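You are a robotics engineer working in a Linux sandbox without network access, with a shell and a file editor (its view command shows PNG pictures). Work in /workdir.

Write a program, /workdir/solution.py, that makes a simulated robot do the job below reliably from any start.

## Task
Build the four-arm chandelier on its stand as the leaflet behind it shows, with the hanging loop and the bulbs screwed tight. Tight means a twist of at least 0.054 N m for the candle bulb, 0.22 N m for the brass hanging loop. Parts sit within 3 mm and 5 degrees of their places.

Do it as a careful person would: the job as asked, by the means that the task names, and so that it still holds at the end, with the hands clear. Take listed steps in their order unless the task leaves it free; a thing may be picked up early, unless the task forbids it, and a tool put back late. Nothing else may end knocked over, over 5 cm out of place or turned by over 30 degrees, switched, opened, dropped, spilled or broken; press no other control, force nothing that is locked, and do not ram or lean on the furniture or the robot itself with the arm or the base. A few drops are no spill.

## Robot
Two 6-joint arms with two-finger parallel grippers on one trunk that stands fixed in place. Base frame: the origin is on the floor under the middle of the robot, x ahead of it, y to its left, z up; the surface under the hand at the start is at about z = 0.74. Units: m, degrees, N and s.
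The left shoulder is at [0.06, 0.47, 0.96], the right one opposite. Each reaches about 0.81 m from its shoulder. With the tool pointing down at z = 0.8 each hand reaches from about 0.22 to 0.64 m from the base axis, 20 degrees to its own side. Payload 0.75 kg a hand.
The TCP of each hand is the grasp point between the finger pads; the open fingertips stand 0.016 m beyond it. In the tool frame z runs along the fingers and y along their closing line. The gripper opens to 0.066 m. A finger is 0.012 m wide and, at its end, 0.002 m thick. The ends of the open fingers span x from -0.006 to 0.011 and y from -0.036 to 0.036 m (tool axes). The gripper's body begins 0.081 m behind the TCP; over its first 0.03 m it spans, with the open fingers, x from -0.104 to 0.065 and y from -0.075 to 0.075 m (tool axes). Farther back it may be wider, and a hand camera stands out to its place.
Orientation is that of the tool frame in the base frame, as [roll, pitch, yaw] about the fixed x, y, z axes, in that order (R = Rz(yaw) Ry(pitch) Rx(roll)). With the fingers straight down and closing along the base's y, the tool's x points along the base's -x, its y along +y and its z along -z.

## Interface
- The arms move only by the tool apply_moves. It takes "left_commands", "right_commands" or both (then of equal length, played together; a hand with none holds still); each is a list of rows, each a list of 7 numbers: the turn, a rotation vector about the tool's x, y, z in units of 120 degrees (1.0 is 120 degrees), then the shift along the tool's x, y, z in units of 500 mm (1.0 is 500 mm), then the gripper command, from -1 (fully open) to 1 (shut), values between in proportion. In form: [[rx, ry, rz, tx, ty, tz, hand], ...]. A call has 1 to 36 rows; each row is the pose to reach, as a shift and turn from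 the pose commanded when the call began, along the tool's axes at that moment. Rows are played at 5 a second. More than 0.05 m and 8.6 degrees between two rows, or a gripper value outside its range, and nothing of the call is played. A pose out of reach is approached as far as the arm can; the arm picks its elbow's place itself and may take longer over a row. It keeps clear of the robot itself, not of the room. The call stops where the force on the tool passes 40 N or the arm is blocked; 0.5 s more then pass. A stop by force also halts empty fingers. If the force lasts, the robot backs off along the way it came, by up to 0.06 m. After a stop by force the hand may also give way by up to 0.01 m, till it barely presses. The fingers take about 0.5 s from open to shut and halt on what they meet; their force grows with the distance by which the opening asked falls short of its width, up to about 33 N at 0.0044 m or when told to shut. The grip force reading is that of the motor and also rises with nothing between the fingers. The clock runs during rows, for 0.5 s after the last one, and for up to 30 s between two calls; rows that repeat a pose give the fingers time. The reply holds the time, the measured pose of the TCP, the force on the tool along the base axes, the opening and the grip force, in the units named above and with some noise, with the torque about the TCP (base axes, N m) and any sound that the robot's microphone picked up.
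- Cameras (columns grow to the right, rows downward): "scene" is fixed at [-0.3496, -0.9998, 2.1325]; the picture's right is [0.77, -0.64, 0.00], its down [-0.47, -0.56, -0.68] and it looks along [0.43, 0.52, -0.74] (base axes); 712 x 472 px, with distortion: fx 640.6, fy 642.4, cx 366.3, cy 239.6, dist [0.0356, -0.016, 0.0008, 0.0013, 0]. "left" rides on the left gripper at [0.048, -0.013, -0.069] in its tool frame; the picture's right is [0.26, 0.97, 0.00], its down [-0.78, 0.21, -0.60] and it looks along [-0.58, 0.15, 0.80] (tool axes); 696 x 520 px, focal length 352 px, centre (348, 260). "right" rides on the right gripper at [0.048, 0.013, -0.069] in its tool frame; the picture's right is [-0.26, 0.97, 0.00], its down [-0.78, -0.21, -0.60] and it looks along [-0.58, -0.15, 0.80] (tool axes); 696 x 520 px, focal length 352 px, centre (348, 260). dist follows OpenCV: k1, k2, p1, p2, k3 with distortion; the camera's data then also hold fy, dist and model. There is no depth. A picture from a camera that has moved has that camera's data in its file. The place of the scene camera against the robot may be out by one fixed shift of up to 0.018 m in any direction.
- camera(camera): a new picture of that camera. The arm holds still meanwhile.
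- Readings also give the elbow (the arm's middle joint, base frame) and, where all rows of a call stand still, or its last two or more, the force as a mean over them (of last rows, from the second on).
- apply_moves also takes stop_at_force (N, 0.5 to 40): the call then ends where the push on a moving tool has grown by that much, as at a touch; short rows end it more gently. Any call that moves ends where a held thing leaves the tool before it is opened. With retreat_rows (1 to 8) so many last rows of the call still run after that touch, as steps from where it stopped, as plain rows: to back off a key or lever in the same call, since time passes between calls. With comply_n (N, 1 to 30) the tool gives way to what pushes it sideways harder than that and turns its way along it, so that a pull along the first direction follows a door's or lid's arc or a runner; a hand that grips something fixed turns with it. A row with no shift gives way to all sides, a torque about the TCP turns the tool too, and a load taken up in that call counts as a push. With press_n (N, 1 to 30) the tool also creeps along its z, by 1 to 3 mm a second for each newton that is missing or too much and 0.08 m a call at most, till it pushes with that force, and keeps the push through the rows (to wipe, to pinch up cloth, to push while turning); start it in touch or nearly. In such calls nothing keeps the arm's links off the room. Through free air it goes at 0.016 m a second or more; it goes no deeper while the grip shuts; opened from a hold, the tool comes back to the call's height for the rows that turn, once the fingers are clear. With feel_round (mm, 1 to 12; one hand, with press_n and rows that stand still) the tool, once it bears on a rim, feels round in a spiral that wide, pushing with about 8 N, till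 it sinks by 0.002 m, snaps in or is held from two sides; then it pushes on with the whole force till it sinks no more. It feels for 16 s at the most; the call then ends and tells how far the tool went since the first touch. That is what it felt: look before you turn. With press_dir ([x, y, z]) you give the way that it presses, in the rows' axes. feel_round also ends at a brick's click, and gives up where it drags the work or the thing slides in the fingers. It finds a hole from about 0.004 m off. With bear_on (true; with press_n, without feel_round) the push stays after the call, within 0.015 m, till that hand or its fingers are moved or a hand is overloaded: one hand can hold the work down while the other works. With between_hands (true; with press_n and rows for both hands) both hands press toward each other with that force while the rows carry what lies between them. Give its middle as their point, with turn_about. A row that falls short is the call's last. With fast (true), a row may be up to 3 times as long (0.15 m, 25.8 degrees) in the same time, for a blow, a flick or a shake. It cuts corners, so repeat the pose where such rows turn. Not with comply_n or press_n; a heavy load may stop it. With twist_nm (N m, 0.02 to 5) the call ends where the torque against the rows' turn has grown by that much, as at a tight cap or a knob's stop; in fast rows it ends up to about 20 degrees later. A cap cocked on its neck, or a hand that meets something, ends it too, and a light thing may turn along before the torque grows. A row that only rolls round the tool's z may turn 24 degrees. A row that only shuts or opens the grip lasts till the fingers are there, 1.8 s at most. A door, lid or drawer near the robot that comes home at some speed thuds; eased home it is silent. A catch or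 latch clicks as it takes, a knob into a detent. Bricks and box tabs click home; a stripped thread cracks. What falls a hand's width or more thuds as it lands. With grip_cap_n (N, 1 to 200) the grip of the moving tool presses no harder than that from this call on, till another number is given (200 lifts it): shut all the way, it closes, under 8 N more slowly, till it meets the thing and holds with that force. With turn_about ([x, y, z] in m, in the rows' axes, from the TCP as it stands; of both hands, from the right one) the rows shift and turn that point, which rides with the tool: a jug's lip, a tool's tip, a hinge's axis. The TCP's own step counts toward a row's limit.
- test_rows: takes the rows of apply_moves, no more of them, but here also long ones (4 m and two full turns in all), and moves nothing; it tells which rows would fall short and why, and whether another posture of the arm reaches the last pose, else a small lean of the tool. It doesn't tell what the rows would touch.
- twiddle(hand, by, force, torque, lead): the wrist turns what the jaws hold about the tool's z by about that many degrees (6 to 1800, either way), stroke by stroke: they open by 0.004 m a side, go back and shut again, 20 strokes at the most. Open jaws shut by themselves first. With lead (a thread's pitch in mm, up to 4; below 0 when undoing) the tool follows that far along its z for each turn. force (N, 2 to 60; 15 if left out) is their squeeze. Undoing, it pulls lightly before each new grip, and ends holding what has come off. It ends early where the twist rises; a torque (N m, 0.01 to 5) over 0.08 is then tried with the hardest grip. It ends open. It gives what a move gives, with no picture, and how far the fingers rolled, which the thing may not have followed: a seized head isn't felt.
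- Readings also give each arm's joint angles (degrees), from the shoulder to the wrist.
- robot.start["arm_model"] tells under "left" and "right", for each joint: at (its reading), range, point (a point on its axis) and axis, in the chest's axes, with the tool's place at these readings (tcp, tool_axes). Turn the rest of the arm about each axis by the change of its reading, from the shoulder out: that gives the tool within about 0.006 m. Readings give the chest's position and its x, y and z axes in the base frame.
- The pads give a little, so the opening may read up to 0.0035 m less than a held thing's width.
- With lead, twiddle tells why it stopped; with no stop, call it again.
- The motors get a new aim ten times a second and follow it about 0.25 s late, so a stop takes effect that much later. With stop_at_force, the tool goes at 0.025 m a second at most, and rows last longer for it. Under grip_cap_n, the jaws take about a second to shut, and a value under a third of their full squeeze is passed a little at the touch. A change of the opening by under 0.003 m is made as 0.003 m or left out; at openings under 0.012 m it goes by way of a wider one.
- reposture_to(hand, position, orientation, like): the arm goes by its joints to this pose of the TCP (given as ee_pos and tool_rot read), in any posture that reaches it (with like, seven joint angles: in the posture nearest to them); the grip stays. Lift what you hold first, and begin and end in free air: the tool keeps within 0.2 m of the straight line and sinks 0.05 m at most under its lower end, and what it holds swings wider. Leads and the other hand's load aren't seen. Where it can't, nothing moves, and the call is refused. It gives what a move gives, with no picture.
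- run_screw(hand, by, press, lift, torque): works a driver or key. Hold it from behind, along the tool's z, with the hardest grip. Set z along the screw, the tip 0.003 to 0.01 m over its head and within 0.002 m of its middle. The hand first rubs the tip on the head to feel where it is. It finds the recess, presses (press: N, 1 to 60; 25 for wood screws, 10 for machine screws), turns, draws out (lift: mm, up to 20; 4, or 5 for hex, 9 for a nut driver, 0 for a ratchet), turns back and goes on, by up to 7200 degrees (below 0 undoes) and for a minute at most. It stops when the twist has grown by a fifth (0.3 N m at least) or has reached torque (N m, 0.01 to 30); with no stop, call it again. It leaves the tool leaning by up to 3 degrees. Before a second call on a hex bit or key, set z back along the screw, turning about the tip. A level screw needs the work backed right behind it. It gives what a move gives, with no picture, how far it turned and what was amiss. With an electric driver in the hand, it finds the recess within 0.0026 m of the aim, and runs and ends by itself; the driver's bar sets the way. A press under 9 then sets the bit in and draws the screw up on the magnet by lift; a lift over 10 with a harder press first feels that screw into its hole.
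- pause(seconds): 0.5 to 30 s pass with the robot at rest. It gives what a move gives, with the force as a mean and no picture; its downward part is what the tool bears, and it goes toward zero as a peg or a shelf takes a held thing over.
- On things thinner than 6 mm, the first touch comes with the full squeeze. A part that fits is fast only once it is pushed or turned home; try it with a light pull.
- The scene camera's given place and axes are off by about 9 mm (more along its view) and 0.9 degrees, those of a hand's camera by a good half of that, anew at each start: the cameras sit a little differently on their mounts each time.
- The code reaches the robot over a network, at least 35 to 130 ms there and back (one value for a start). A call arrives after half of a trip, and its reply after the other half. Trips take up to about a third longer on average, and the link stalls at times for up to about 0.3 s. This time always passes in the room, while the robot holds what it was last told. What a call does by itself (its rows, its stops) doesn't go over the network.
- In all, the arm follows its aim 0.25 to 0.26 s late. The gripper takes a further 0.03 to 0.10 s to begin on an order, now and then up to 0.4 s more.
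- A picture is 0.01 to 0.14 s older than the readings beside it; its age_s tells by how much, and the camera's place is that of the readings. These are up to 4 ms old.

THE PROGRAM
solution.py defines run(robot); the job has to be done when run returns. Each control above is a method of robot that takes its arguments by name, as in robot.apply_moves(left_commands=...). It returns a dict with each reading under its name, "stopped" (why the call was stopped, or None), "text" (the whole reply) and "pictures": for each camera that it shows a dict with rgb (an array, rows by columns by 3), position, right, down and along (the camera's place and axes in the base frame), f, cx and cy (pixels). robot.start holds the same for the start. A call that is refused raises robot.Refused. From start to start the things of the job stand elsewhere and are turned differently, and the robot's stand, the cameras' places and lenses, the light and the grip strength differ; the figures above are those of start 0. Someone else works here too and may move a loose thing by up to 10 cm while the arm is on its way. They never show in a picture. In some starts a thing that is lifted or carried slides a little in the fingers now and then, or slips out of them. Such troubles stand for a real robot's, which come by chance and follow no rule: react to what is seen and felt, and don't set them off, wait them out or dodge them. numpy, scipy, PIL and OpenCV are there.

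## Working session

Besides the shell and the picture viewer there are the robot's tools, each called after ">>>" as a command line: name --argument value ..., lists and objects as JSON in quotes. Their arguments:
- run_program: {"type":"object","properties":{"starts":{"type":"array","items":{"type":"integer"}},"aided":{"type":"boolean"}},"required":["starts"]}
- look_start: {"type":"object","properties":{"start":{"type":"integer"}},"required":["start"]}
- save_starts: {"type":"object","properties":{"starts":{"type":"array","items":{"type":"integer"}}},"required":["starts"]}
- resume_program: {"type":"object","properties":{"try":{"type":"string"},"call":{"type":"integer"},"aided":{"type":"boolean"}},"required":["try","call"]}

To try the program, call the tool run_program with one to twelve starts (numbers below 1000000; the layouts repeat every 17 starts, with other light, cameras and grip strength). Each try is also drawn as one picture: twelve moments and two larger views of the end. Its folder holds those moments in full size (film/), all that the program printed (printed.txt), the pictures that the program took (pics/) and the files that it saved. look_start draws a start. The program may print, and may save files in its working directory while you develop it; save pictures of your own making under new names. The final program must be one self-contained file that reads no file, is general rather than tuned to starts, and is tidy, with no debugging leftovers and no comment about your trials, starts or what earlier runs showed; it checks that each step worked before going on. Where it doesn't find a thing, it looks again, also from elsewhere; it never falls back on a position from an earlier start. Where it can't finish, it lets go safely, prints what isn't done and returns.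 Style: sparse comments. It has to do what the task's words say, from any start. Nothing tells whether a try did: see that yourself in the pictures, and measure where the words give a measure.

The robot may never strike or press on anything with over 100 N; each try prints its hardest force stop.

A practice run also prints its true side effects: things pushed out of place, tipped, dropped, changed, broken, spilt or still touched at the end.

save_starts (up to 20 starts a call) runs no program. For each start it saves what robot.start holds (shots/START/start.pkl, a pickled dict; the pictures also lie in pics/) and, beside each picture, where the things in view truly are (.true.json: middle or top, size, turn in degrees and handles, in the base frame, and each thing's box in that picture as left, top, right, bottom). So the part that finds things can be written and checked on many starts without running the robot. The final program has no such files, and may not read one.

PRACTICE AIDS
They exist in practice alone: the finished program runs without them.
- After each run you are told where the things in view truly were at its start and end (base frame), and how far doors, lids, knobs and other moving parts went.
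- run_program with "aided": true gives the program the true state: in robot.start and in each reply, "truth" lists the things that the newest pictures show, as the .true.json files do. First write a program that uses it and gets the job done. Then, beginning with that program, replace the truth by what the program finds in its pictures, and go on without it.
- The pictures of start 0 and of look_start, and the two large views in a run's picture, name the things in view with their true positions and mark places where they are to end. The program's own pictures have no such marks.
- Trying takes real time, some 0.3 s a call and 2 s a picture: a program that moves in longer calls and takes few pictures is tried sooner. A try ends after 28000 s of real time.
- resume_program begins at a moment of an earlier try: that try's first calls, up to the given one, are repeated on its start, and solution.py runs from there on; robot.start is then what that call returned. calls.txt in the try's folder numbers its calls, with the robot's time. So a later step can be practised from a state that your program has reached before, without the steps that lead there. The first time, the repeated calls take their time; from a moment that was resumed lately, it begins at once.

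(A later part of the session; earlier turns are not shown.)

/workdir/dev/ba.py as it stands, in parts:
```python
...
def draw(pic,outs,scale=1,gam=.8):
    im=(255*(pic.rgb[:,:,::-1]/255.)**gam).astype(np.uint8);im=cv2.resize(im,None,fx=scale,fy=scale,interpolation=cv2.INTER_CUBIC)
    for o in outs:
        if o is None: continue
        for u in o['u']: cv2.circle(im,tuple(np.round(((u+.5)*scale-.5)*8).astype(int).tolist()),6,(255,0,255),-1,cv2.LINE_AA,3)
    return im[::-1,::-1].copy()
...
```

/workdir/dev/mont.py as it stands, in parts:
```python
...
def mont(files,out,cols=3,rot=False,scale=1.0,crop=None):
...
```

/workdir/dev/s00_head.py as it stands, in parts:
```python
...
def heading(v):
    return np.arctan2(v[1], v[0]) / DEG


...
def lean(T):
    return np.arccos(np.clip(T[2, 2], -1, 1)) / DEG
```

```bash
cd /workdir; cat dev/s00_head.py dev/s10_solids.py dev/s20_kin.py dev/s30_pic.py
```

```text
"""Assembles the four-arm chandelier with two arms and their hand cameras."""
import cv2
import numpy as np
from scipy import ndimage
from scipy.interpolate import CubicSpline
from scipy.spatial import ConvexHull, cKDTree
from scipy.spatial.transform import Rotation

MM = 0.001
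DEG = np.pi / 180
UP = np.array([0.0, 0.0, 1.0])


# ---------------------------------------------------------------- poses

def rx(a):
    c, s = np.cos(a * DEG), np.sin(a * DEG)
    return np.array([[1, 0, 0], [0, c, -s], [0, s, c]])


def ry(a):
    c, s = np.cos(a * DEG), np.sin(a * DEG)
    return np.array([[c, 0, s], [0, 1, 0], [-s, 0, c]])


def rz(a):
    c, s = np.cos(a * DEG), np.sin(a * DEG)
    return np.array([[c, -s, 0], [s, c, 0], [0, 0, 1]])


def turn(vector):
    return cv2.Rodrigues(np.asarray(vector, float))[0]


def turn_vector(R):
    return Rotation.from_matrix(R).as_rotvec()


def pose(p=(0, 0, 0), R=np.eye(3)):
    T = np.eye(4)
    T[:3, :3], T[:3, 3] = R, p
    return T


def inv(T):
    return pose(-T[:3, :3].T @ T[:3, 3], T[:3, :3].T)


def apply(T, points):
    return points @ T[:3, :3].T + T[:3, 3]


def nudged(T, twist):
    """T shifted by twist[:3] and turned about its own origin by twist[3:]."""
    return pose(T[:3, 3] + twist[:3], turn(twist[3:]) @ T[:3, :3])


def shifted(T, shift):
    return pose(T[:3, 3] + shift, T[:3, :3])


def twist_between(A, B):
    return np.r_[B[:3, 3] - A[:3, 3], turn_vector(B[:3, :3] @ A[:3, :3].T)]


def norm(v):
    return np.sqrt((v * v).sum(-1))


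def unit(v):
    return v / np.maximum(norm(v), 1e-12)[..., None]


def heading(v):
    return np.arctan2(v[1], v[0]) / DEG


def wrap(angle, period=360.0):
    return (angle + period / 2) % period - period / 2


def lean(T):
    return np.arccos(np.clip(T[2, 2], -1, 1)) / DEG


# ---------------------------------------------------------------- solids

class Solid:
    """Surface points with normals; a point with a tangent lies on a sharp edge."""

    def __init__(self):
        self.points, self.normals, self.tangents = (np.zeros((0, 3)) for _ in range(3))
        self.links = np.zeros((0, 2), int)

    def add_sheet(self, points, normals):
        ids = len(self.points) + np.arange(points[..., 0].size).reshape(points.shape[:2])
        around = np.c_[ids.ravel(), np.roll(ids, 1, 1).ravel()]
        along = np.c_[ids[1:].ravel(), ids[:-1].ravel()]
        self.links = np.vstack([self.links, around, along])
        self.add_edge(points.reshape(-1, 3), normals.reshape(-1, 3), 0)

    def add_edge(self, points, normals, tangents):
        self.points = np.vstack([self.points, points])
        self.normals = np.vstack([self.normals, np.broadcast_to(normals, points.shape)])
        self.tangents = np.vstack([self.tangents, np.broadcast_to(tangents, points.shape)])


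class Lathe(Solid):
    """A profile of (radius, height) in mm, from below outward and up, turned about z."""
    CELL, MARGIN = 0.25 * MM, 40 * MM

    def __init__(self, *strokes, at=(0, 0, 0), hidden=()):
        super().__init__()
        self.at = np.array(at) * MM
        curves = [self.curve(np.array(s, float) * MM) for s in strokes]
        self.outline = np.vstack([c[0] for c in curves])
        for k, (line, normal) in enumerate(curves):
            if np.ptp(line[:, 1]) > 0.5 * MM and line[:, 0].max() > 0:
                ring = self.ring(48)
                self.add_sheet(self.spun(line, ring) + self.at, self.spun(normal, ring))
            following = curves[(k + 1) % len(curves)][1][0]
            if line[-1, 0] > MM and normal[-1] @ following < 0.9 and k not in hidden:
                ring = self.ring(int(line[-1, 0] * 6500) + 16)
                self.add_edge(self.spun(line[-1:], ring)[0] + self.at,
                              self.spun(unit(normal[-1:] + following), ring)[0], np.cross(UP, ring))
        self.table = None

    @staticmethod
    def curve(knots):
        s = np.r_[0, np.cumsum(norm(np.diff(knots, axis=0)))]
        t = np.linspace(0, s[-1], int(s[-1] / MM) + 2)
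        spline = CubicSpline(s, knots)
        return spline(t), unit(spline(t, 1))[:, ::-1] * [1, -1]

    @staticmethod
    def ring(count):
        a = np.arange(count) * 2 * np.pi / count
        return np.c_[np.cos(a), np.sin(a), 0 * a]

    @staticmethod
    def spun(line, ring):
        return line[:, None, :1] * ring + line[:, None, 1:] * UP

    def distance(self, X):
        if self.table is None:
            self.low = np.array([self.outline[:, 0].max(), 0]) * -1 + [0, self.outline[:, 1].min()] - self.MARGIN
            size = ((self.outline.max(0) + self.MARGIN - self.low) / self.CELL).astype(int)
            inside = np.zeros(size[::-1], np.uint8)
            for mirror in (1, -1):
                corners = (self.outline * [mirror, 1] - self.low) / self.CELL
                cv2.fillPoly(inside, [np.round(corners).astype(np.int32)], 1)
            outer, inner = (cv2.distanceTransform(m, cv2.DIST_L2, 5) for m in (1 - inside, inside))
            self.table = (outer - inner + 0.5 * (1 - 2.0 * inside) * 0 + 0.5).T * self.CELL
        X = X - self.at
        return lookup(self.table, self.low, self.CELL, np.hypot(X[..., 0], X[..., 1]), X[..., 2])


class Tube(Solid):
    """A round bar bent through (x, z) points in mm."""
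    CELL, MARGIN = 0.5 * MM, 40 * MM

    def __init__(self, knots, radius):
        super().__init__()
        self.radius = radius * MM
        self.line, across = Lathe.curve(np.array(knots, float) * MM)
        ring = Lathe.ring(20)
        normals = np.insert(across, 1, 0, 1)[:, None] * ring[:, :1] + ring[:, 1:2] * [0, 1, 0]
        self.add_sheet(np.insert(self.line, 1, 0, 1)[:, None] + normals * self.radius, normals)
        self.table = None

    def distance(self, X):
        if self.table is None:
            self.low = self.line.min(0) - self.MARGIN
            size = ((self.line.max(0) + self.MARGIN - self.low) / self.CELL).astype(int)
            grid = np.indices(size).transpose(1, 2, 0) * self.CELL + self.low
            self.table = cKDTree(self.line).query(grid)[0]
        return np.hypot(lookup(self.table, self.low, self.CELL, X[..., 0], X[..., 2]), X[..., 1]) - self.radius


class Box(Solid):
    """A box between two corners in mm; a flat one is only an outline drawn on a surface."""

    def __init__(self, low, high, yaw=0.0, step=1.0, hollow=False):
        super().__init__()
        low, high = np.array(low) * MM, np.array(high) * MM
        self.middle, self.half, self.R = (low + high) / 2, (high - low) / 2, rz(yaw)
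        self.flat = self.half[2] == 0
        for axis in range(2 if self.flat else 3):
            count = int(2 * self.half[axis] / (step * MM)) + 1
            along = ((np.arange(count) + 0.5) / count * 2 - 1)[:, None] * self.half * np.eye(3)[axis]
            for signs in ((1, 1), (-1, 1), (1, -1), (-1, -1))[:2 if self.flat else 4]:
                side = np.insert(signs, axis, 0)
                normal = unit(side * [1.0, 1.0, 0.0 if self.flat else 1.0]) * (-1 if hollow else 1)
                self.add_edge((self.middle + side * self.half + along) @ self.R.T, self.R @ normal, self.R[:, axis])

    def distance(self, X):
        if self.flat:
            return np.ones(X.shape[:-1])
        d = np.abs(X @ self.R - self.middle) - self.half
        return norm(np.maximum(d, 0)) + np.minimum(d.max(-1), 0)


def lookup(table, low, cell, a, b):
    i, j = (a - low[0]) / cell, (b - low[1]) / cell
    ic, jc = np.clip(i, 0, table.shape[0] - 1), np.clip(j, 0, table.shape[1] - 1)
    near = table[(ic + 0.5).astype(int), (jc + 0.5).astype(int)]
    beyond = np.hypot(i - ic, j - jc) * cell
    return np.where(beyond > 0, np.hypot(near, beyond), near)


class Shape:
    def __init__(self, *solids):
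        self.solids = solids
        self.points, self.normals, self.tangents = (
            np.vstack([getattr(s, name) for s in solids]) for name in ("points", "normals", "tangents"))
        starts = np.cumsum([0] + [len(s.points) for s in solids])
        self.links = np.vstack([s.links + k for s, k in zip(solids, starts)])
        self.sharp = np.flatnonzero(norm(self.tangents) > 0)
        self.low, self.high = self.points.min(0), self.points.max(0)
        self.middle = (self.low + self.high) / 2
        self.reach = norm(self.points - self.middle).max()

    def distance(self, X):
        return np.min([s.distance(X) for s in self.solids], axis=0)

    def contour(self, eye):
        """Points of the outline and of sharp edges as seen from eye, with normals across the view."""
        facing = ((eye - self.points) * self.normals).sum(1)
        i, j = self.links[facing[self.links[:, 0]] * facing[self.links[:, 1]] < 0].T
        w = (facing[i] / (facing[i] - facing[j]))[:, None]
        smooth = self.points[i] * (1 - w) + self.points[j] * w
        across = np.cross(self.tangents[self.sharp], unit(eye - self.points[self.sharp]))
        clear = norm(across) > 0.3
        k, across = self.sharp[clear], unit(across[clear])
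        across *= np.where((across * self.normals[k]).sum(1) < 0, -1, 1)[:, None]
        self.dev = np.r_[i, k], np.r_[j, k], np.r_[w[:, 0], 0 * k]
        return (np.vstack([smooth, self.points[k]]),
                np.vstack([unit(self.normals[i] * (1 - w) + self.normals[j] * w), across]))


# ---------------------------------------------------------------- the arm's geometry

SHOULDER = {"left": np.array([0.06, 0.47, 0.96]), "right": np.array([0.06, -0.47, 0.96])}
MIRROR = {"left": -1.0, "right": 1.0}
UPPER_ARM, FOREARM, HAND = np.array([0.0595, 0.0, 0.3]), 0.3, 0.1997
DOWN = np.diag([-1.0, 1.0, -1.0])


def forward(side, q):
    m = MIRROR[side]
    upper = rz(m * q[0]) @ ry(q[1])
    fore = upper @ ry(q[2])
    R = fore @ rz(m * q[3]) @ ry(q[4]) @ rz(m * q[5])
    return pose(SHOULDER[side] + upper @ UPPER_ARM + fore[:, 2] * FOREARM + R[:, 2] * HAND, R)


def inverse(side, T):
    """Joint angles for a pose of the tool, or None if it is out of reach."""
    m, upper = MIRROR[side], norm(UPPER_ARM)
    wrist = T[:3, 3] - T[:3, 2] * HAND - SHOULDER[side]
    cosine = (wrist @ wrist - upper ** 2 - FOREARM ** 2) / (2 * upper * FOREARM)
    if cosine > 0.999:
        return None
    bend, crank = np.arccos(cosine), np.arctan2(UPPER_ARM[0], UPPER_ARM[2])
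    swing = heading(wrist)
    pitch = (np.arctan2(np.hypot(*wrist[:2]), wrist[2]) - crank
             - np.arctan2(FOREARM * np.sin(bend), upper + FOREARM * cosine)) / DEG
    elbow = (bend + crank) / DEG
    M = (rz(swing) @ ry(pitch + elbow)).T @ T[:3, :3]
    return np.array([m * swing, pitch, elbow, m * heading(M[:, 2]), lean(M), m * heading([-M[2, 0], M[2, 1]])])


# ---------------------------------------------------------------- pictures

def finger_distance(X, width):
    """Distance from points in the tool frame to the two wedge-shaped fingers."""
    back = 0.016 - X[..., 2]
    across = np.abs(X[..., 1]) - width / 2
    half = np.minimum(0.003 + 0.44 * back, 0.029)
    thick = np.minimum(0.002 + 0.36 * back, 0.024)
    return np.max([-back, -across, (across - thick) * 0.94, (np.abs(X[..., 0]) - half) * 0.91], axis=0)


class Picture:
    def __init__(self, data):
        self.rgb = data["rgb"]
        self.f, self.centre = data["f"], np.array([data["cx"], data["cy"]]) - 0.5
        self.size = np.array(self.rgb.shape[1::-1])
        image = cv2.GaussianBlur(self.rgb.astype(np.float32), (0, 0), 0.7)
        r, g, b = image.transpose(2, 0, 1)
        self.channels = np.dstack([(r + g + b) / 3, 1.2 * (r - g), 1.2 * ((r + g) / 2 - b)])
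        self.gap_maps = None

    def gaps(self, u, normal):
        """Distance in pixels to the nearest edge that runs across each normal."""
        if self.gap_maps is None:
            gain = 1 / np.sqrt(self.channels[..., :1] + 25) / 8
            dx, dy = (cv2.Sobel(self.channels, cv2.CV_32F, *d) * gain for d in ((1, 0), (0, 1)))
            xx, xy, yy = (dx * dx).sum(2), (dx * dy).sum(2), (dy * dy).sum(2)
            angle, strength = np.arctan2(2 * xy, xx - yy) / 2, np.sqrt(xx + yy) * 100
            edges = cv2.Canny((strength * np.cos(angle)).astype(np.int16), (strength * np.sin(angle)).astype(np.int16),
                              30, 55, L2gradient=True) > 0
            self.gap_maps = np.array([cv2.distanceTransform(
                (~edges | (np.abs(wrap(angle / DEG - 15 * k, 180)) > 17)).astype(np.uint8), cv2.DIST_L2, 3)
                for k in range(12)])
        bins = np.round(np.arctan2(normal[..., 1], normal[..., 0]) / DEG / 15).astype(int) % 12
        at = (np.clip(u, 0, self.size - 1) + 0.5).astype(int)
        return np.where(self.holds(u, 0), self.gap_maps[bins, at[..., 1], at[..., 0]], 99)

    def project(self, camera, X):
        Y = (X - camera[:3, 3]) @ camera[:3, :3]
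        return Y[..., :2] / np.maximum(Y[..., 2:], 1e-3) * self.f + self.centre, Y[..., 2]

    def holds(self, u, margin=4):
        return ((u > margin) & (u < self.size - 1 - margin)).all(-1)

    def sample(self, image, u):
        u = u.astype(np.float32)
        return cv2.remap(image, u[..., 0], u[..., 1], cv2.INTER_LINEAR, borderMode=cv2.BORDER_REPLICATE)

    def edge_profiles(self, u, normal, radius):
        """Edge strength in half-pixel steps along each normal, from -radius to radius."""
        steps = np.arange(-2 * radius - 2, 2 * radius + 3) / 2
        line = u[:, None] + steps[:, None] * normal[:, None]
        side = normal[:, None, ::-1] * [1, -1]
        colour = sum(self.sample(self.channels, line + k * side) for k in (-1.5, 0, 1.5)) / 3
        change = norm(colour[:, 4:] - colour[:, :-4])
        return change / np.sqrt(colour[:, 2:-2, 0].clip(0) + 25) / 2


def hidden(points, eye, blockers):
    """Marches from each point to the eye; blockers are distance functions."""
    span = norm(eye - points)
    way = (eye - points) / span[:, None]
    gone = np.full(len(points), 1.2 * MM)
    blocked = np.zeros(len(points), bool)
    active = np.arange(len(points))
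    for step in range(40):
        X = points[active] + way[active] * gone[active, None]
        d = np.min([distance(X) for distance in blockers], axis=0)
        blocked[active] = d < -0.35 * MM
        gone[active] += np.maximum(d, (0.8 + 0.1 * step) * MM)
        active = active[~blocked[active] & (gone[active] < span[active] - 0.01)]
        if not len(active):
            break
    return blocked


def spaced(u, normal, cell):
    """Indices that keep one point per cell and direction."""
    direction = np.round(np.arctan2(normal[:, 1], normal[:, 0]) / (np.pi / 2)).astype(int) % 4
    cells = (u // cell).astype(int)
    return np.unique((cells[:, 0] * 1000 + cells[:, 1]) * 4 + direction, return_index=True)[1]


def placed(shape, T):
    back = inv(T)
    return lambda X: shape.distance(apply(back, X))
```

```bash
cd /workdir; cat dev/shapes_dev.py dev/ba.py dev/base0.py dev/base1.py dev/mont.py
```

```text
P0=dict(
 st_r=76,st_h=18,st_e=3,hub_r=45,hub_z0=55,hub_z=78,rod_r=5,rod_top=193,sl_a=17,sl_b=35,sl_w=4,
 te_l=9,te_w=4,te_h=20,tu_r=4,so_x=92,so_r=9,so_i=7.3,so_top=84,fl_r=14,fl_z=39,fl_t=2,
 a1x=0.3,a1z=27,a2x=6,a2z=37,a3x=16,a3z=41,a4x=27,a4z=35,a5x=36,a5z=22,a6x=48,a6z=8,a7x=64,a7z=3,a8x=80,a8z=9,a9x=90,a9z=24,
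 pl_r=26.5,pl_z=6,pl_m=10.3,pl_h=12,pl_i=5.8,
 ba_r0=12,ba_r1=21,ba_r2=24,ba_r3=21.5,ba_r4=15,ba_r5=10,ba_h=52,ba_i=5.8,
 be_r0=8,be_r1=14.5,be_r2=17,be_r3=14.5,be_r4=8,be_h=30,be_i=5.8,
 lo_r=11,lo_h=11,lo_m=8,lo_t=16,lo_R=14,lo_z=31,lo_b=3.2,
 pa_r=27.5,pa_h=15,pa_z=6,pa_w=26,pa_i=10,pa_f=2,pa_b=14,pa_y=8,
 sv_r=13.5,sv_i=10.3,sv_h=40,
 bu_b=7,bu_z=20,bu_r0=8,bu_r1=13,bu_r2=17,bu_r3=16,bu_r4=11,bu_r5=5,bu_h=90,
 tr_x=157.5,tr_y=385,ho_y=360,ho_l=15,ho_w=10.5,ho_h=16,pg_y=190,pg_r=4,pg_h=8,sp_y=-260,sp_r=8.5,sp_h=10,bh_y=-335,bh_r=16,bh_h=14,bh_i=8.5,
 tp_x0=-170,tp_x1=170,tp_y0=-448,tp_y1=448,tp_w=12)
def chain(*pts): return [[a,b] for a,b in zip(pts,pts[1:])]
def make(kind,P):
    class p: pass
    p.__dict__
    for k,v in P.items(): setattr(p,k,v)
    if kind=='body':
        e=p.st_e
        return Shape(Lathe([(0,0),(p.st_r,0)],[(p.st_r,0),(p.st_r,p.st_h-e)],[(p.st_r,p.st_h-e),(p.st_r-.29*e,p.st_h-.29*e),(p.st_r-e,p.st_h)],
            *chain((p.st_r-e,p.st_h),(18,p.st_h),(11,36)),[(11,36),(30,43),(p.hub_r,p.hub_z0)],*chain((p.hub_r,p.hub_z0),(p.hub_r,p.hub_z),(p.rod_r,p.hub_z),(p.rod_r,p.rod_top-2),(p.rod_r-2,p.rod_top),(0,p.rod_top)),hidden=(3,4,8,9)),
            *[Box((p.sl_a,-p.sl_w,p.hub_z),(p.sl_b,p.sl_w,p.hub_z),45+90*k,hollow=True) for k in range(4)])
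    if kind=='arm':
        z=p.fl_z
        return Shape(Box((-p.te_l,-p.te_w,0),(p.te_l,p.te_w,p.te_h)),
            Tube([(0,p.te_h-1)]+[(P[f'a{k}x'],P[f'a{k}z']) for k in range(1,10)]+[(p.so_x,z+1)],p.tu_r),
            Lathe(*chain((0,z),(p.fl_r,z),(p.fl_r,z+p.fl_t),(p.so_r,z+p.fl_t),(p.so_r,p.so_top-1.5),(p.so_r-.8,p.so_top),(p.so_i,p.so_top),(p.so_i,p.so_top-18),(0,p.so_top-18)),at=(p.so_x,0,0),hidden=(3,6)))
    if kind=='plate':
        return Shape(Lathe(*chain((p.pl_i,0),(p.pl_r,0),(p.pl_r,p.pl_z)),[(p.pl_r,p.pl_z),(16,p.pl_m),(p.pl_i,p.pl_h)],[(p.pl_i,p.pl_h),(p.pl_i,0)]))
    if kind=='baluster':
        h=p.ba_h
        return Shape(Lathe([(p.ba_i,0),(p.ba_r0,0)],[(p.ba_r0,0),(p.ba_r1,7),(p.ba_r2,18),(p.ba_r3,29),(p.ba_r4,42),(p.ba_r5,h)],*chain((p.ba_r5,h),(p.ba_i,h),(p.ba_i,0))))
    if kind=='bead':
        h=p.be_h
        return Shape(Lathe([(p.be_i,0),(p.be_r0,0)],[(p.be_r0,0),(p.be_r1,6),(p.be_r2,15),(p.be_r3,24),(p.be_r4,h)],*chain((p.be_r4,h),(p.be_i,h),(p.be_i,0)),hidden=(0,1)))
    if kind=='loop':
        a=np.radians(np.arange(-90,271,30))
        return Shape(Lathe(*chain((0,0),(p.lo_r,0),(p.lo_r,p.lo_h)),[(p.lo_r,p.lo_h),(p.lo_m,(p.lo_h+p.lo_t)/2+.5),(0,p.lo_t)]),Tube(np.c_[p.lo_R*np.cos(a),p.lo_z+p.lo_R*np.sin(a)],p.lo_b))
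    if kind=='pan':
        return Shape(Lathe(*chain((p.pa_i,0),(p.pa_b,0),(p.pa_r,p.pa_z),(p.pa_r,p.pa_h),(p.pa_w,p.pa_h),(p.pa_w,p.pa_y),(p.pa_i,p.pa_f),(p.pa_i,0)),hidden=(0,)))
    if kind=='sleeve':
        return Shape(Lathe(*chain((p.sv_i,0),(p.sv_r,0),(p.sv_r,p.sv_h),(p.sv_i,p.sv_h),(p.sv_i,0))))
    if kind=='bulb':
        return Shape(Lathe(*chain((0,0),(p.bu_b,0),(p.bu_b,p.bu_z),(p.bu_r0,p.bu_z)),[(p.bu_r0,p.bu_z),(p.bu_r1,30),(p.bu_r2,44),(p.bu_r3,58),(p.bu_r4,72),(p.bu_r5,83),(0,p.bu_h)],hidden=(1,)))
    if kind=='tray':
        S=[Box((-p.tr_x,-p.tr_y,-12),(p.tr_x,p.tr_y,0),step=3)]
        for x in (-112.5,-37.5,37.5,112.5):
            S+=[Box((x-p.ho_w,p.ho_y-p.ho_l,0),(x+p.ho_w,p.ho_y+p.ho_l,p.ho_h)),
                Lathe(*chain((0,0),(p.pg_r,0),(p.pg_r,p.pg_h),(0,p.pg_h)),at=(x,p.pg_y,0)),
                Lathe(*chain((0,0),(p.sp_r,0),(p.sp_r,p.sp_h),(0,p.sp_h)),at=(x,p.sp_y,0)),
                Lathe(*chain((p.bh_i,0),(p.bh_r,0),(p.bh_r,p.bh_h),(p.bh_i,p.bh_h),(p.bh_i,0)),at=(x,p.bh_y,0))]
        return Shape(*S)
    if kind=='tape':
        w=p.tp_w
        return Shape(Box((p.tp_x0,p.tp_y0,-12),(p.tp_x1,p.tp_y1,-12),step=3),Box((p.tp_x0+w,p.tp_y0+w,-12),(p.tp_x1-w,p.tp_y1-w,-12),step=3,hollow=True))
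PREFIX=dict(body=('st','hub','rod','sl'),arm=('te','tu','so','fl')+tuple(f'a{k}{c}' for k in range(1,10) for c in 'xz'),plate=('pl',),baluster=('ba',),bead=('be',),loop=('lo',),pan=('pa',),sleeve=('sv',),bulb=('bu',),tray=('tr','ho','pg','sp','bh'),tape=('tp',))
import pickle,sys,json,os,time
for f in ['s00_head','s10_solids','s20_kin','s30_pic','shapes_dev']: exec(open(f'/workdir/dev/{f}.py').read())
np.set_printoptions(precision=3,suppress=True,linewidth=170)
def outline(pic,cam,shape,T,others,tool,width,cell=4):
    eye=cam[:3,3]
    P,M=shape.contour(apply(inv(T),eye));i,j,w=shape.dev
    X=apply(T,P);M=M@T[:3,:3].T
    u,z=pic.project(cam,X)
    k=np.flatnonzero(pic.holds(u)&(z>.02))
    if len(k)<5: return None
    m=M[k]@cam[:3,:3];n=unit(m[:,:2])
    s=spaced(u[k],n,cell);k=k[s];m=m[s];n=n[s]
    tb=inv(tool)
    bl=[lambda Y:finger_distance(apply(tb,Y),width)-2*MM]
    for sh,TT in others:
        c=apply(TT,sh.middle);d=X[k]-eye;t=np.clip(((c-eye)@d.T)/(d*d).sum(1),0,1)
        if (norm(eye+d*t[:,None]-c)<sh.reach).any(): bl.append(placed(sh,TT))
    v=~hidden(X[k],eye,bl);k=k[v];m=m[v];n=n[v]
    if len(k)<5: return None
    g=M[k]*(pic.f/z[k]/norm(m[:,:2]))[:,None]
    return dict(X=X[k],u=u[k],n=n,g=g,i=i[k],j=j[k],w=w[k])
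def peaks(pic,o,sig,bias=0):
    rad=int(max(3,np.ceil(2.5*sig)))
    S=pic.edge_profiles(o['u'],o['n'],rad);t=np.arange(-2*rad,2*rad+1)/2
    pk=(S[:,1:-1]>=S[:,2:])&(S[:,1:-1]>S[:,:-2])
    sc=pk*np.minimum(S[:,1:-1],3)*np.exp(-.5*((t[1:-1]-bias)/sig)**2)
    k=sc.argmax(1);a=np.arange(len(k));l,c,r=S[a,k],S[a,k+1],S[a,k+2]
    off=t[k+1]+.25*(r-l)/np.maximum(2*c-l-r,1e-6)*(sc.max(1)>0)
    w=np.clip((c-.25)/1.0,0,1)*(sc.max(1)>0)
    return off,w
def draw(pic,outs,scale=1,gam=.8):
    im=(255*(pic.rgb[:,:,::-1]/255.)**gam).astype(np.uint8);im=cv2.resize(im,None,fx=scale,fy=scale,interpolation=cv2.INTER_CUBIC)
    for o in outs:
        if o is None: continue
        for u in o['u']: cv2.circle(im,tuple(np.round(((u+.5)*scale-.5)*8).astype(int).tolist()),6,(255,0,255),-1,cv2.LINE_AA,3)
    return im[::-1,::-1].copy()
NAMES={'curved brass arm':'arm','amber bead':'bead','brass drip pan':'pan','teal baluster':'baluster','brass clamping plate':'plate','brass chandelier body':'body','ivory candle sleeve':'sleeve'}
def truth_things(truth):
    out=[]
    for t in truth:
        k=NAMES[t['name']];R=rz(t['yaw']);c=np.array(t['centre'])
        p=c-R@[.0485 if k=='arm' else 0,0,0];p[2]=t['foot_top_z'][0]+(.002 if k=='arm' else 0)
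        out.append([k,pose(p,R@ry(1 if k=='arm' else 0))])
    return out
def ba_step(views,things,P,sig,free_shape=(),free_things=True,camprior=(.01,.03),base=None):
    shapes={k:make(k,P) for k in set(t[0] for t in things)}
    names=[n for n in P if any(n.split('_')[0] in PREFIX[k] for k in free_shape) and n not in FIXED]
    dV={}
    for k in free_shape:
        for n in names:
            if n.split('_')[0] in PREFIX[k]:
                for e in (.01,-.01):
                    s2=make(k,{**P,n:P[n]+e})
                    if len(s2.points)==len(shapes[k].points): dV[k,n]=(s2.points-shapes[k].points)/e;break
    nv,nt=len(views),len(things);N=6*nv+6*nt+len(names);H=np.zeros((N,N));b=np.zeros(N);res=[]
    for a,v in enumerate(views):
        v['outs']=[];rr=[]
        for c,th in enumerate(things):
            k,T=th[:2]
            if 'only' in v and c not in v['only']: continue
            if len(th)>3 and th[3]!=v.get('set'): continue
            o=outline(v['pic'],v['cam'],shapes[k],T,[(shapes[t[0]],t[1]) for t in things if t[0]!='tape' and (len(t)<4 or t[3]==v.get('set'))],v['cam']@v['tool_in_cam'],v['width'])
            if o is None: continue
            o['k']=k;v['outs'].append(o)
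            off,w=peaks(v['pic'],o,sig);w=w/(1+(off/sig*1.5)**2)**2/(.25+sig**2/4)*.3
            o['off']=off;o['wt']=w
            g=o['g'];J=[-g,-np.cross(o['X']-v['cam'][:3,3],g),g,np.cross(o['X']-T[:3,3],g)];ids=list(range(6*a,6*a+6))+list(range(6*nv+6*c,6*nv+6*c+6))
            for m,n in enumerate(names):
                if (k,n) in dV:
                    d=dV[k,n];d=(d[o['i']]*(1-o['w'][:,None])+d[o['j']]*o['w'][:,None])@T[:3,:3].T
                    J.append((d*g).sum(1)[:,None]);ids.append(6*nv+6*nt+m)
            J=np.hstack(J);H[np.ix_(ids,ids)]+=J.T@(J*w[:,None]);b[ids]+=J.T@(w*off);rr.append(np.abs(off))
        v['res']=np.median(np.concatenate(rr)) if rr else -1
        pr=1/np.repeat(camprior,3)**2;s=slice(6*a,6*a+6);H[s,s]+=np.diag(pr);b[s]+=pr*twist_between(v['cam'],v['cam0'])
    for c,th in enumerate(things):
        T0,sd=th[2];pr=1/np.array(sd)**2*(1 if free_things else 1e6);s=slice(6*nv+6*c,6*nv+6*c+6);H[s,s]+=np.diag(pr);b[s]+=pr*twist_between(th[1],T0)*free_things
    for m,n in enumerate(names): H[6*nv+6*nt+m,6*nv+6*nt+m]+=1/.7**2
    x=np.linalg.solve(H,b)
    for a,v in enumerate(views): v['cam']=nudged(v['cam'],x[6*a:6*a+6]);v['H']=H[6*a:6*a+6,6*a:6*a+6]
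    for c,th in enumerate(things): th[1]=nudged(th[1],x[6*nv+6*c:6*nv+6*c+6])
    for m,n in enumerate(names): P[n]=float(P[n]+x[6*nv+6*nt+m])
    print('sig',sig,'med',np.median([v['res'] for v in views]).round(2),'step',np.abs(x[:6*nv]).mean().round(5),flush=True)
FIXED={'rod_top','st_r','pl_h','ba_h','be_h','pa_h','sv_h'}
def cam_of(p): return pose(p['position'],Rotation.from_matrix(np.array([p['right'],p['down'],p['along']]).T).as_matrix())
def view_of(side,read,p):
    c=cam_of(p);tool=pose(read[side+'_ee_pos'],Rotation.from_euler('xyz',read[side+'_tool_rot'],degrees=True).as_matrix())
    return dict(pic=Picture(p),cam=c,cam0=c,camread=c,tool=tool,tool_in_cam=inv(c)@tool,width=read[side+'_width'],side=side,q=np.delete(read[side+'_joint angles'],2),read=read)
def cem_cam(v,sd=(.006,.05),n=1500,rng=np.random.default_rng(0)):
    X=np.vstack([o['X'] for o in v['outs']]);nn=np.vstack([o['n'] for o in v['outs']]);k=rng.permutation(len(X))[:400];X=X[k];nn=nn[k]
    pic=v['pic'];pic.gap_maps=getattr(pic,'gap_maps',None);cam=v['cam'];mu=np.zeros(6);L=np.diag(np.repeat(sd,3))
    for sig in [10,8,6,5,4,3,2.5,2]:
        x=mu+rng.normal(size=(n,6))@L.T
        R=Rotation.from_rotvec(x[:,3:]).as_matrix()@cam[:3,:3];Y=(X[None]-(cam[:3,3]+x[:,:3])[:,None])@R
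        u=Y[...,:2]/Y[...,2:]*pic.f+pic.centre
        s=np.exp(-.5*(pic.gaps(u,nn)/sig)**2).mean(1)
        top=x[np.argsort(-s)[:20]];mu=top[:5].mean(0);L=np.linalg.cholesky(np.cov(top.T)*.8+L@L.T*.15)
    v['cam']=nudged(cam,mu);return s.max()
def rectify(v,T,xr,zr,axis=True,s=6,gam=.7,shape=None):
    if axis:
        d=v['cam'][:3,3]-T[:3,3];T=pose(T[:3,3],rz(heading(d)+90))
    xs,zs=np.meshgrid(np.arange(xr[0],xr[1],1/s),np.arange(zr[1],zr[0],-1/s))
    u,_=v['pic'].project(v['cam'],apply(T,np.dstack([xs,0*xs,zs])*MM))
    im=cv2.remap(v['pic'].rgb[:,:,::-1].copy(),u[...,0].astype(np.float32),u[...,1].astype(np.float32),cv2.INTER_CUBIC)
    im=(255*(im/255.)**gam).astype(np.uint8);ov=im.copy()
    for x in range(int(np.ceil(xr[0]/10))*10,xr[1],10):
        cv2.line(ov,(int((x-xr[0])*s),0),(int((x-xr[0])*s),2000),(255,0,0),1);cv2.putText(im,str(x),(int((x-xr[0])*s),12),0,.4,(0,0,255),1)
    for z in range(int(np.ceil(zr[0]/10))*10,zr[1],10):
        cv2.line(ov,(0,int((zr[1]-z)*s)),(2000,int((zr[1]-z)*s)),(255,0,0),1);cv2.putText(im,str(z),(0,int((zr[1]-z)*s)),0,.4,(0,0,255),1)
    m=(ov==(255,0,0)).all(2);im[m]=im[m]*.6+np.array([255,0,0])*.4
    return im
def save(name,views,things,P):
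    for v in views: v['pic'].gap_maps=None
    pickle.dump((views,things,P),open(name,'wb'))
import numpy as np, time, pickle
from scipy.spatial.transform import Rotation as Rot
np.set_printoptions(precision=4,suppress=True,linewidth=160)
def Rrpy(r): return Rot.from_euler('xyz',r,degrees=True).as_matrix()
DOWN=np.diag([-1.,1,-1])
def Rz(a): return Rot.from_euler('z',a,degrees=True).as_matrix()
def Ry(a): return Rot.from_euler('y',a,degrees=True).as_matrix()
def Rx(a): return Rot.from_euler('x',a,degrees=True).as_matrix()
SH={'left':np.array([.06,.47,.96]),'right':np.array([.06,-.47,.96])}
L1=np.hypot(.0595,.3);A1=np.degrees(np.arctan2(.0595,.3))
def ik(side,p,R):
    w=np.array(p)-R[:,2]*.1997-SH[side]
    d=np.linalg.norm(w)
    if d>L1+.3-.002: return None
    q1=np.degrees(np.arctan2(w[1],w[0]))
    e=np.degrees(np.arccos((d*d-L1*L1-.09)/(2*L1*.3)))
    q4=e+A1
    q2=np.degrees(np.arctan2(np.hypot(w[0],w[1]),w[2])-np.arctan2(.3*np.sin(np.radians(e)),L1+.3*np.cos(np.radians(e))))-A1
    M=(Rz(q1)@Ry(q2+q4)).T@R
    q5,q6,q7=Rot.from_matrix(M).as_euler('ZYZ',degrees=True)
    s=-1 if side=='left' else 1
    return np.array([s*q1,q2,q4,s*q5,q6,s*q7])
class Arm:
    def __init__(s,robot,side):
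        s.robot=robot;s.side=side
        s.p=np.array(robot.start[side+'_ee_pos']);s.R=Rrpy(robot.start[side+'_tool_rot']);s.g=-1
    def go(s,p,R,g=None,hold=0,**kw):
        if g is None:g=s.g
        q=ik(s.side,p,R)
        if q is None: print('UNREACH',p);return None
        d=s.R.T@(np.array(p)-s.p);rv=Rot.from_matrix(s.R.T@R).as_rotvec(degrees=True)
        n=int(max(1,np.ceil(np.linalg.norm(d)/0.03),np.ceil(np.linalg.norm(rv)/7)))
        rows=[[*(rv*k/n/120),*(d*k/n/.5),g] for k in range(1,n+1)]
        rows+=[rows[-1]]*hold
        rows=[[float(x) for x in r] for r in rows]
        t=time.time()
        r=s.robot.apply_moves(**{s.side+'_commands':rows},**kw)
        s.p=np.array(p,float);s.R=R;s.g=g;s.last=r
        print('GO',s.side,np.round(p,4),'n',n,'real',round(time.time()-t,2),'err',np.round(np.array(r[s.side+'_ee_pos'])-s.p,4),np.round(Rot.from_matrix(Rrpy(r[s.side+'_tool_rot'])@R.T).as_rotvec(degrees=True),2),r['stopped'],q.round(0),r[s.side+'_joint angles'],r[s.side+'_ft_force'],r[s.side+'_width'])
        return r
def fk(side,q):
    s=-1 if side=='left' else 1
    A=Rz(s*q[0])@Ry(q[1]);B=A@Ry(q[2]);R=B@Rz(s*q[3])@Ry(q[4])@Rz(s*q[5])
    return SH[side]+A@[.0595,0,.3]+B[:,2]*.3+R[:,2]*.1997,R
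class Rig:
    def __init__(s,robot):
        s.robot=robot;s.q={};s.g={};s.log=[];s.last=robot.start
        for side in SH:
            p=np.array(robot.start[side+'_ee_pos'])+[0,0,.01]
            s.last=robot.reposture_to(hand=side,position=[float(x) for x in p],orientation=[180,0,180]);s.q[side]=ik(side,p,DOWN);s.g[side]=-1
    def goq(s,side,q,g=None,hold=0,**kw):
        q0=s.q[side];p0,R0=fk(side,q0);p1,R1=fk(side,q)
        if g is not None:s.g[side]=g
        n=max(1,int(np.ceil(np.linalg.norm(p1-p0)/.03)),int(np.ceil(np.abs(q-q0).max()/5)),int(np.ceil(Rot.from_matrix(R0.T@R1).magnitude()/.11)))
        if n>30:
            s.goq(side,(q+q0)/2);return s.goq(side,q,g,hold,**kw)
        rr=[]
        for k in range(1,n+1):
            p,R=fk(side,q0+(q-q0)*k/n)
            rr.append([float(x) for x in [*(Rot.from_matrix(R0.T@R).as_rotvec(degrees=True)/120),*(R0.T@(p-p0)/.5),s.g[side]]])
        r=s.robot.apply_moves(**{side+'_commands':rr+[rr[-1]]*hold},**kw);s.q[side]=q;s.last=r
        e=q-np.delete(r[side+'_joint angles'],2)
        if r['stopped'] or np.abs(e).max()>3.5: print('TROUBLE',side,r['stopped'],e.round(1),r['text'][-300:])
        return r
    def go(s,side,p,R,**kw):
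        q=ik(side,p,R)
        if q is None or q[4]<15 or q[2]<18 or q[2]>145: print('skip',side,p,q);return None
        return s.goq(side,q,**kw)
    def snap(s,side,tag=''):
        c=s.robot.camera(camera=side)
        s.log.append(dict(side=side,tag=tag,read={k:v for k,v in s.last.items() if k not in('pictures','truth')},truth=c.get('truth'),pic=c['pictures'][side],q=dict(s.q)))
    def save(s): pickle.dump(s.log,open('log.pkl','wb'))
def pose(side,p,tilt,roll,side_tilt=0):
    d=np.array(p)-SH[side];az=np.degrees(np.arctan2(d[1],d[0]))
    return Rz(az)@Rx(side_tilt)@Ry(-tilt)@Rz(roll)@DOWN
import sys,cv2,numpy as np
def mont(files,out,cols=3,rot=False,scale=1.0,crop=None):
    ims=[]
    for f in files:
        im=cv2.imread(f) if isinstance(f,str) else f
        if crop: im=im[crop[1]:crop[3],crop[0]:crop[2]]
        if rot: im=im[::-1,::-1]
        im=cv2.resize(im,None,fx=scale,fy=scale,interpolation=cv2.INTER_CUBIC if scale>1 else cv2.INTER_AREA)
        if isinstance(f,str): cv2.putText(im,f.split('/')[-1][:-4],(5,18),0,.6,(0,0,255),2)
        ims.append(im)
    h=max(i.shape[0] for i in ims);w=max(i.shape[1] for i in ims)
    ims=[np.pad(i,((0,h-i.shape[0]),(0,w-i.shape[1]),(0,0))) for i in ims]
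    while len(ims)%cols: ims.append(ims[0]*0)
    cv2.imwrite(out,np.vstack([np.hstack(ims[r:r+cols]) for r in range(0,len(ims),cols)]))
if __name__=='__main__':
    import argparse
    a=argparse.ArgumentParser();a.add_argument('files',nargs='+');a.add_argument('-o',default='tmp/m.jpg');a.add_argument('-c',type=int,default=3);a.add_argument('-r',action='store_true');a.add_argument('-s',type=float,default=1);a.add_argument('-k',type=int,nargs=4)
    a=a.parse_args();mont(a.files,a.o,a.c,a.r,a.s,a.k)
```

View /workdir/start0/pics/000_scene.png

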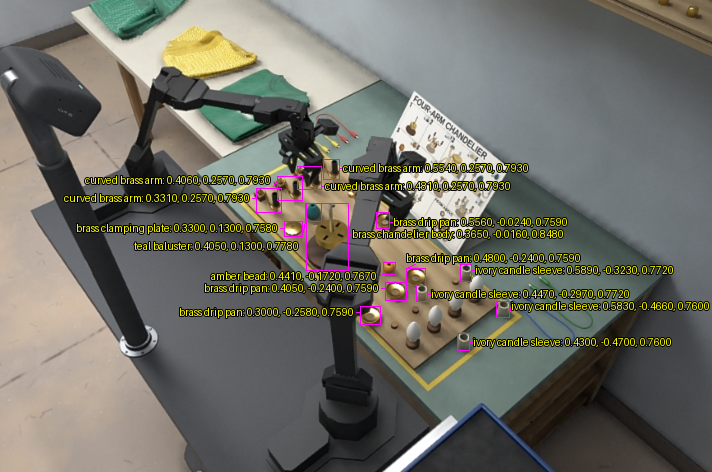

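```bash
cd /workdir; cat tmp/ba3.py; cat tmp/init16.py; cat solution.py | tail -40; python -c "
import json
for t in json.load(open('shots/0/pics/000_scene.true.json')) if 1 else []: print(t)
" | cut -c1-400 | head -30
```

```text
exec(open('dev/ba.py').read())
sys.path.insert(0,'dev');from mont import mont
import glob
views,things,P=pickle.load(open('tmp/ba2.pkl','rb'))
P['sl_a'],P['sl_b'],P['hub_z']=19,37,80
for t in things: t.append(16)
for v in views: v['set']=16
log=pickle.load(open('runs/005_start0/log.pkl','rb'))
fs=sorted(glob.glob('runs/005_start0/pics/*.png'))[3:]
V0=[]
for (side,read,truth,p),f in zip(log,fs):
    assert side in f
    p['rgb']=cv2.imread(f)[:,:,::-1].copy();v=view_of(side,read,p);v['set']=0;V0.append(v)
V0=[V0[i] for i in [0,1,2,3,4,5,6,7,8,13,14,15,16,17,18,21,22,23,24]]
T0=truth_things(log[0][2])
for t in T0: t+=[(t[1],[.0004,.0004,.0003,.003,.003,.01] if t[0]!='arm' else [.003,.003,.001,.01,.01,.01]),0]
T0[5][2]=(T0[5][1],[.01,.01,.001,.01,.01,.01])
Tt=pose([.4425,-.06,.752])
T0+=[['tray',Tt,(Tt,[.0005,.0005,.0001,.0001,.0001,.001]),0],['tape',Tt,(Tt,[.01,.01,.0001,.0001,.0001,.01]),0]]
ba_step(V0,T0,dict(P),3,free_things=False)
for v in V0: v['cam']=v['cam0'];v['sc']=cem_cam(v,n=2500);v['cam0']=v['cam']
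print(np.array([v['sc'] for v in V0]))
views+=V0;things+=T0
ALL=('tray','tape','body','plate','baluster','bead','pan','sleeve')
for sig in [4,3,3,2,2]: ba_step(views,things,P,sig,free_shape=ALL)
print(np.array([v['res'] for v in views]))
save('tmp/ba3.pkl',views,things,P)
print({k:round(v,1) for k,v in P.items()})
ims=[rectify(views[44+3],T0[1][1],(-20,115),(-10,95),False),rectify(views[12],things[1][1],(-20,115),(-10,95),False),rectify(views[44+13],T0[0][1],(-80,80),(-5,200),s=4)]
mont(ims,'tmp/m.jpg',3)
import pickle,sys
for f in ['s00_head','s10_solids','s20_kin','shapes_dev']: exec(open(f'dev/{f}.py').read())
from scipy.optimize import least_squares
log=[l for l in pickle.load(open('runs/008_start16/log.pkl','rb')) if l['tag']!='grip']
C,RR=pickle.load(open('tmp/sfm16.pkl','rb'))
out={}
for side in ['left','right']:
    ids=[i for i,l in enumerate(log) if l['side']==side]
    def cams(x):
        o=[]
        for i in ids:
            l=log[i];p=l['pic'];Tc=pose(p['position'],Rotation.from_matrix(np.array([p['right'],p['down'],p['along']]).T).as_matrix())
            q=np.delete(l['read'][side+'_joint angles'],2)
            o.append(forward(side,q+x)@inv(forward(side,q))@Tc)
        return o
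    f=lambda x:np.r_[np.concatenate([twist_between(T,pose(C[i],RR[i]))/[.005,.005,.005,.01,.01,.01] for i,T in zip(ids,cams(x))]),x/2]
    s=least_squares(f,np.zeros(6),loss='cauchy');print(side,s.x.round(2))
    out.update(zip(ids,cams(s.x)))
pickle.dump(out,open('tmp/cams16.pkl','wb'))
        q=ik(side,p,R)
        if q is None or q[4]<15 or q[2]<18 or q[2]>145: print('skip',side,p,q);return None
        return s.goq(side,q,**kw)
    def snap(s,side,tag=''):
        c=s.robot.camera(camera=side)
        s.log.append(dict(side=side,tag=tag,read={k:v for k,v in s.last.items() if k not in('pictures','truth')},truth=c.get('truth'),pic=c['pictures'][side],q=dict(s.q)))
    def save(s): pickle.dump(s.log,open('log.pkl','wb'))
def pose(side,p,tilt,roll,side_tilt=0):
    d=np.array(p)-SH[side];az=np.degrees(np.arctan2(d[1],d[0]))
    return Rz(az)@Rx(side_tilt)@Ry(-tilt)@Rz(roll)@DOWN
def run(robot):
    G=Rig(robot);rng=np.random.default_rng(1)
    park={'left':[.25,.42,1.03],'right':[.25,-.42,1.03]}
    for s in SH: G.go(s,park[s],pose(s,park[s],0,0))
    for s in SH:
        sg=1 if s=='left' else -1
        n=0
        while n<22:
            p=np.array([rng.uniform(.25,.55),sg*rng.uniform(.02,.4),rng.uniform(.9,1.05)])
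            if abs(p[1]+.05)<.2: p[2]=max(p[2],1.01)
            R=pose(s,p,rng.uniform(-10,30),rng.uniform(-120,120),rng.uniform(-15,15))
            q=ik(s,p,R)
            if q is None or q[4]<30 or q[2]<25 or q[2]>135: continue
            c=p+R@[.048,0,-.069];v=R@[-.45,0,.9];h=c+v*(.76-c[2])/v[2]
            if not(.3<h[0]<.6 and -.45<h[1]<.3): continue
            pm,Rm=fk(s,G.q[s])
            if min(pm[2],p[2])<1.0:
                up=ik(s,pm*[1,1,0]+[0,0,1.02],Rm);up2=ik(s,p*[1,1,0]+[0,0,1.02],R)
                if up is not None: G.goq(s,up)
                if up2 is None: continue
                G.goq(s,up2)
            G.goq(s,q,hold=2);G.snap(s);n+=1
        pm,Rm=fk(s,G.q[s]);G.go(s,pm*[1,1,0]+[0,0,1.02],Rm)
        G.go(s,park[s],pose(s,park[s],0,0))
    # look at the other gripper
    p=[.38,-.06,1.03]
    G.go('left',[.36,.12,1.1],Rz(-90)@Ry(-45)@DOWN)
    for roll,g in [(0,-1),(0,1),(90,1),(90,-1),(-45,-1)]:
        G.go('right',[.36,-.1,1.04],Rz(roll)@DOWN,g=g,hold=3);G.snap('left','grip');G.snap('right','own')
    G.save()
time_s
things
```

```bash
cd /workdir; cat > tmp/ba4.py <<'E'
exec(open('dev/ba.py').read())
sys.path.insert(0,'dev');from mont import mont
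views,things,P=pickle.load(open('tmp/ba3.pkl','rb'))
for i,t in enumerate(things): print(i,t[0],t[3],t[1][:3,3],round(heading(t[1][:,0]),1),round(lean(t[1]),1))
print({k:round(v,1) for k,v in P.items()})
mont([draw(views[i]['pic'],views[i]['outs']) for i in [2,12,25,30,47,57]],'tmp/m.jpg',3)
E
python tmp/ba4.py
```

```text
0 body 16 [ 0.342 -0.101  0.754] 129.1 0.2
1 arm 16 [0.307 0.176 0.753] 89.6 0.5
2 pan 16 [ 0.324 -0.25   0.752] -91.0 0.2
3 sleeve 16 [ 0.323 -0.33   0.752] -91.0 0.1
4 arm 16 [0.407 0.295 0.751] -90.9 1.0
5 pan 16 [ 0.399 -0.251  0.752] -91.0 0.3
6 sleeve 16 [ 0.447 -0.455  0.752] 153.0 0.1
7 arm 16 [0.483 0.293 0.751] -91.6 1.3
8 pan 16 [ 0.474 -0.252  0.752] -91.0 0.2
9 sleeve 16 [ 0.465 -0.307  0.752] -175.0 0.1
10 arm 16 [0.557 0.292 0.75 ] -92.0 0.4
11 pan 16 [ 0.582 -0.034  0.751] 154.0 0.1
12 sleeve 16 [ 0.597 -0.334  0.752] -10.0 0.1
13 plate 16 [0.293 0.125 0.751] -7.0 0.0
14 baluster 16 [0.362 0.07  0.751] 1.0 0.1
15 bead 16 [0.498 0.08  0.752] -83.0 0.0
16 tray 16 [ 0.44  -0.068  0.752] -0.9 0.0
17 tape 16 [ 0.442 -0.067  0.752] -0.6 0.0
18 body 0 [ 0.365 -0.016  0.752] -28.0 0.1
19 arm 0 [0.332 0.306 0.753] -90.6 1.3
20 pan 0 [ 0.301 -0.259  0.752] -111.0 0.1
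21 sleeve 0 [ 0.447 -0.297  0.752] -80.0 0.0
22 arm 0 [0.407 0.306 0.753] -90.7 1.2
23 pan 0 [ 0.405 -0.241  0.751] -90.0 0.8
24 sleeve 0 [ 0.589 -0.323  0.752] -104.0 0.1
25 arm 0 [0.483 0.306 0.752] -90.9 1.0
26 pan 0 [ 0.48  -0.24   0.752] -90.0 0.1
27 sleeve 0 [ 0.43 -0.47  0.74] -177.0 0.0
28 arm 0 [0.556 0.306 0.75 ] -90.0 1.1
29 pan 0 [ 0.555 -0.025  0.751] 109.0 0.1
30 sleeve 0 [ 0.583 -0.466  0.74 ] -61.0 0.0
31 plate 0 [0.33  0.13  0.752] -90.0 0.0
32 baluster 0 [0.405 0.13  0.752] -90.0 0.1
33 bead 0 [ 0.441 -0.173  0.752] -51.0 0.0
34 tray 0 [ 0.443 -0.057  0.752] -0.0 0.0
35 tape 0 [ 0.444 -0.055  0.752] -0.0 0.0
{'st_r': 76, 'st_h': 16.7, 'st_e': 5.0, 'hub_r': 46.0, 'hub_z0': 58.7, 'hub_z': 84.1, 'rod_r': 4.8, 'rod_top': 193, 'sl_a': 19.9, 'sl_b': 38.0, 'sl_w': 3.9, 'te_l': 9, 'te_w': 4, 'te_h': 20, 'tu_r': 4, 'so_x': 92, 'so_r': 9, 'so_i': 7.3, 'so_top': 84, 'fl_r': 14, 'fl_z': 39, 'fl_t': 2, 'a1x': 0.3, 'a1z': 27, 'a2x': 6, 'a2z': 37, 'a3x': 16, 'a3z': 41, 'a4x': 27, 'a4z': 35, 'a5x': 36, 'a5z': 22, 'a6x': 48, 'a6z': 8, 'a7x': 64, 'a7z': 3, 'a8x': 80, 'a8z': 9, 'a9x': 90, 'a9z': 24, 'pl_r': 26.4, 'pl_z': 7.6, 'pl_m': 10.3, 'pl_h': 12, 'pl_i': 5.2, 'ba_r0': 11.9, 'ba_r1': 18.9, 'ba_r2': 22.7, 'ba_r3': 20.8, 'ba_r4': 15.0, 'ba_r5': 10.3, 'ba_h': 52, 'ba_i': 4.8, 'be_r0': 7.6, 'be_r1': 14.1, 'be_r2': 16.7, 'be_r3': 14.0, 'be_r4': 8.7, 'be_h': 30, 'be_i': 4.5, 'lo_r': 11, 'lo_h': 11, 'lo_m': 8, 'lo_t': 16, 'lo_R': 14, 'lo_z': 31, 'lo_b': 3.2, 'pa_r': 26.1, 'pa_h': 15, 'pa_z': 6.0, 'pa_w': 25.9, 'pa_i': 10.3, 'pa_f': 3.1, 'pa_b': 13.5, 'pa_y': 6.0, 'sv_r': 13.5, 'sv_i': 10.2, 'sv_h': 40, 'bu_b': 7, 'bu_z': 20, 'bu_r0': 8, 'bu_r1': 13, 'bu_r2': 17, 'bu_r3': 16, 'bu_r4': 11, 'bu_r5': 5, 'bu_h': 90, 'tr_x': 158.9, 'tr_y': 389.1, 'ho_y': 359.9, 'ho_l': 16.5, 'ho_w':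 10.5, 'ho_h': 15.9, 'pg_y': 185.8, 'pg_r': 4.5, 'pg_h': 6.3, 'sp_y': -264.0, 'sp_r': 9.4, 'sp_h': 10.2, 'bh_y': -334.9, 'bh_r': 17.8, 'bh_h': 14.4, 'bh_i': 7.0, 'tp_x0': -170.9, 'tp_x1': 170.9, 'tp_y0': -449.8, 'tp_y1': 450.0, 'tp_w': 12.0}
```

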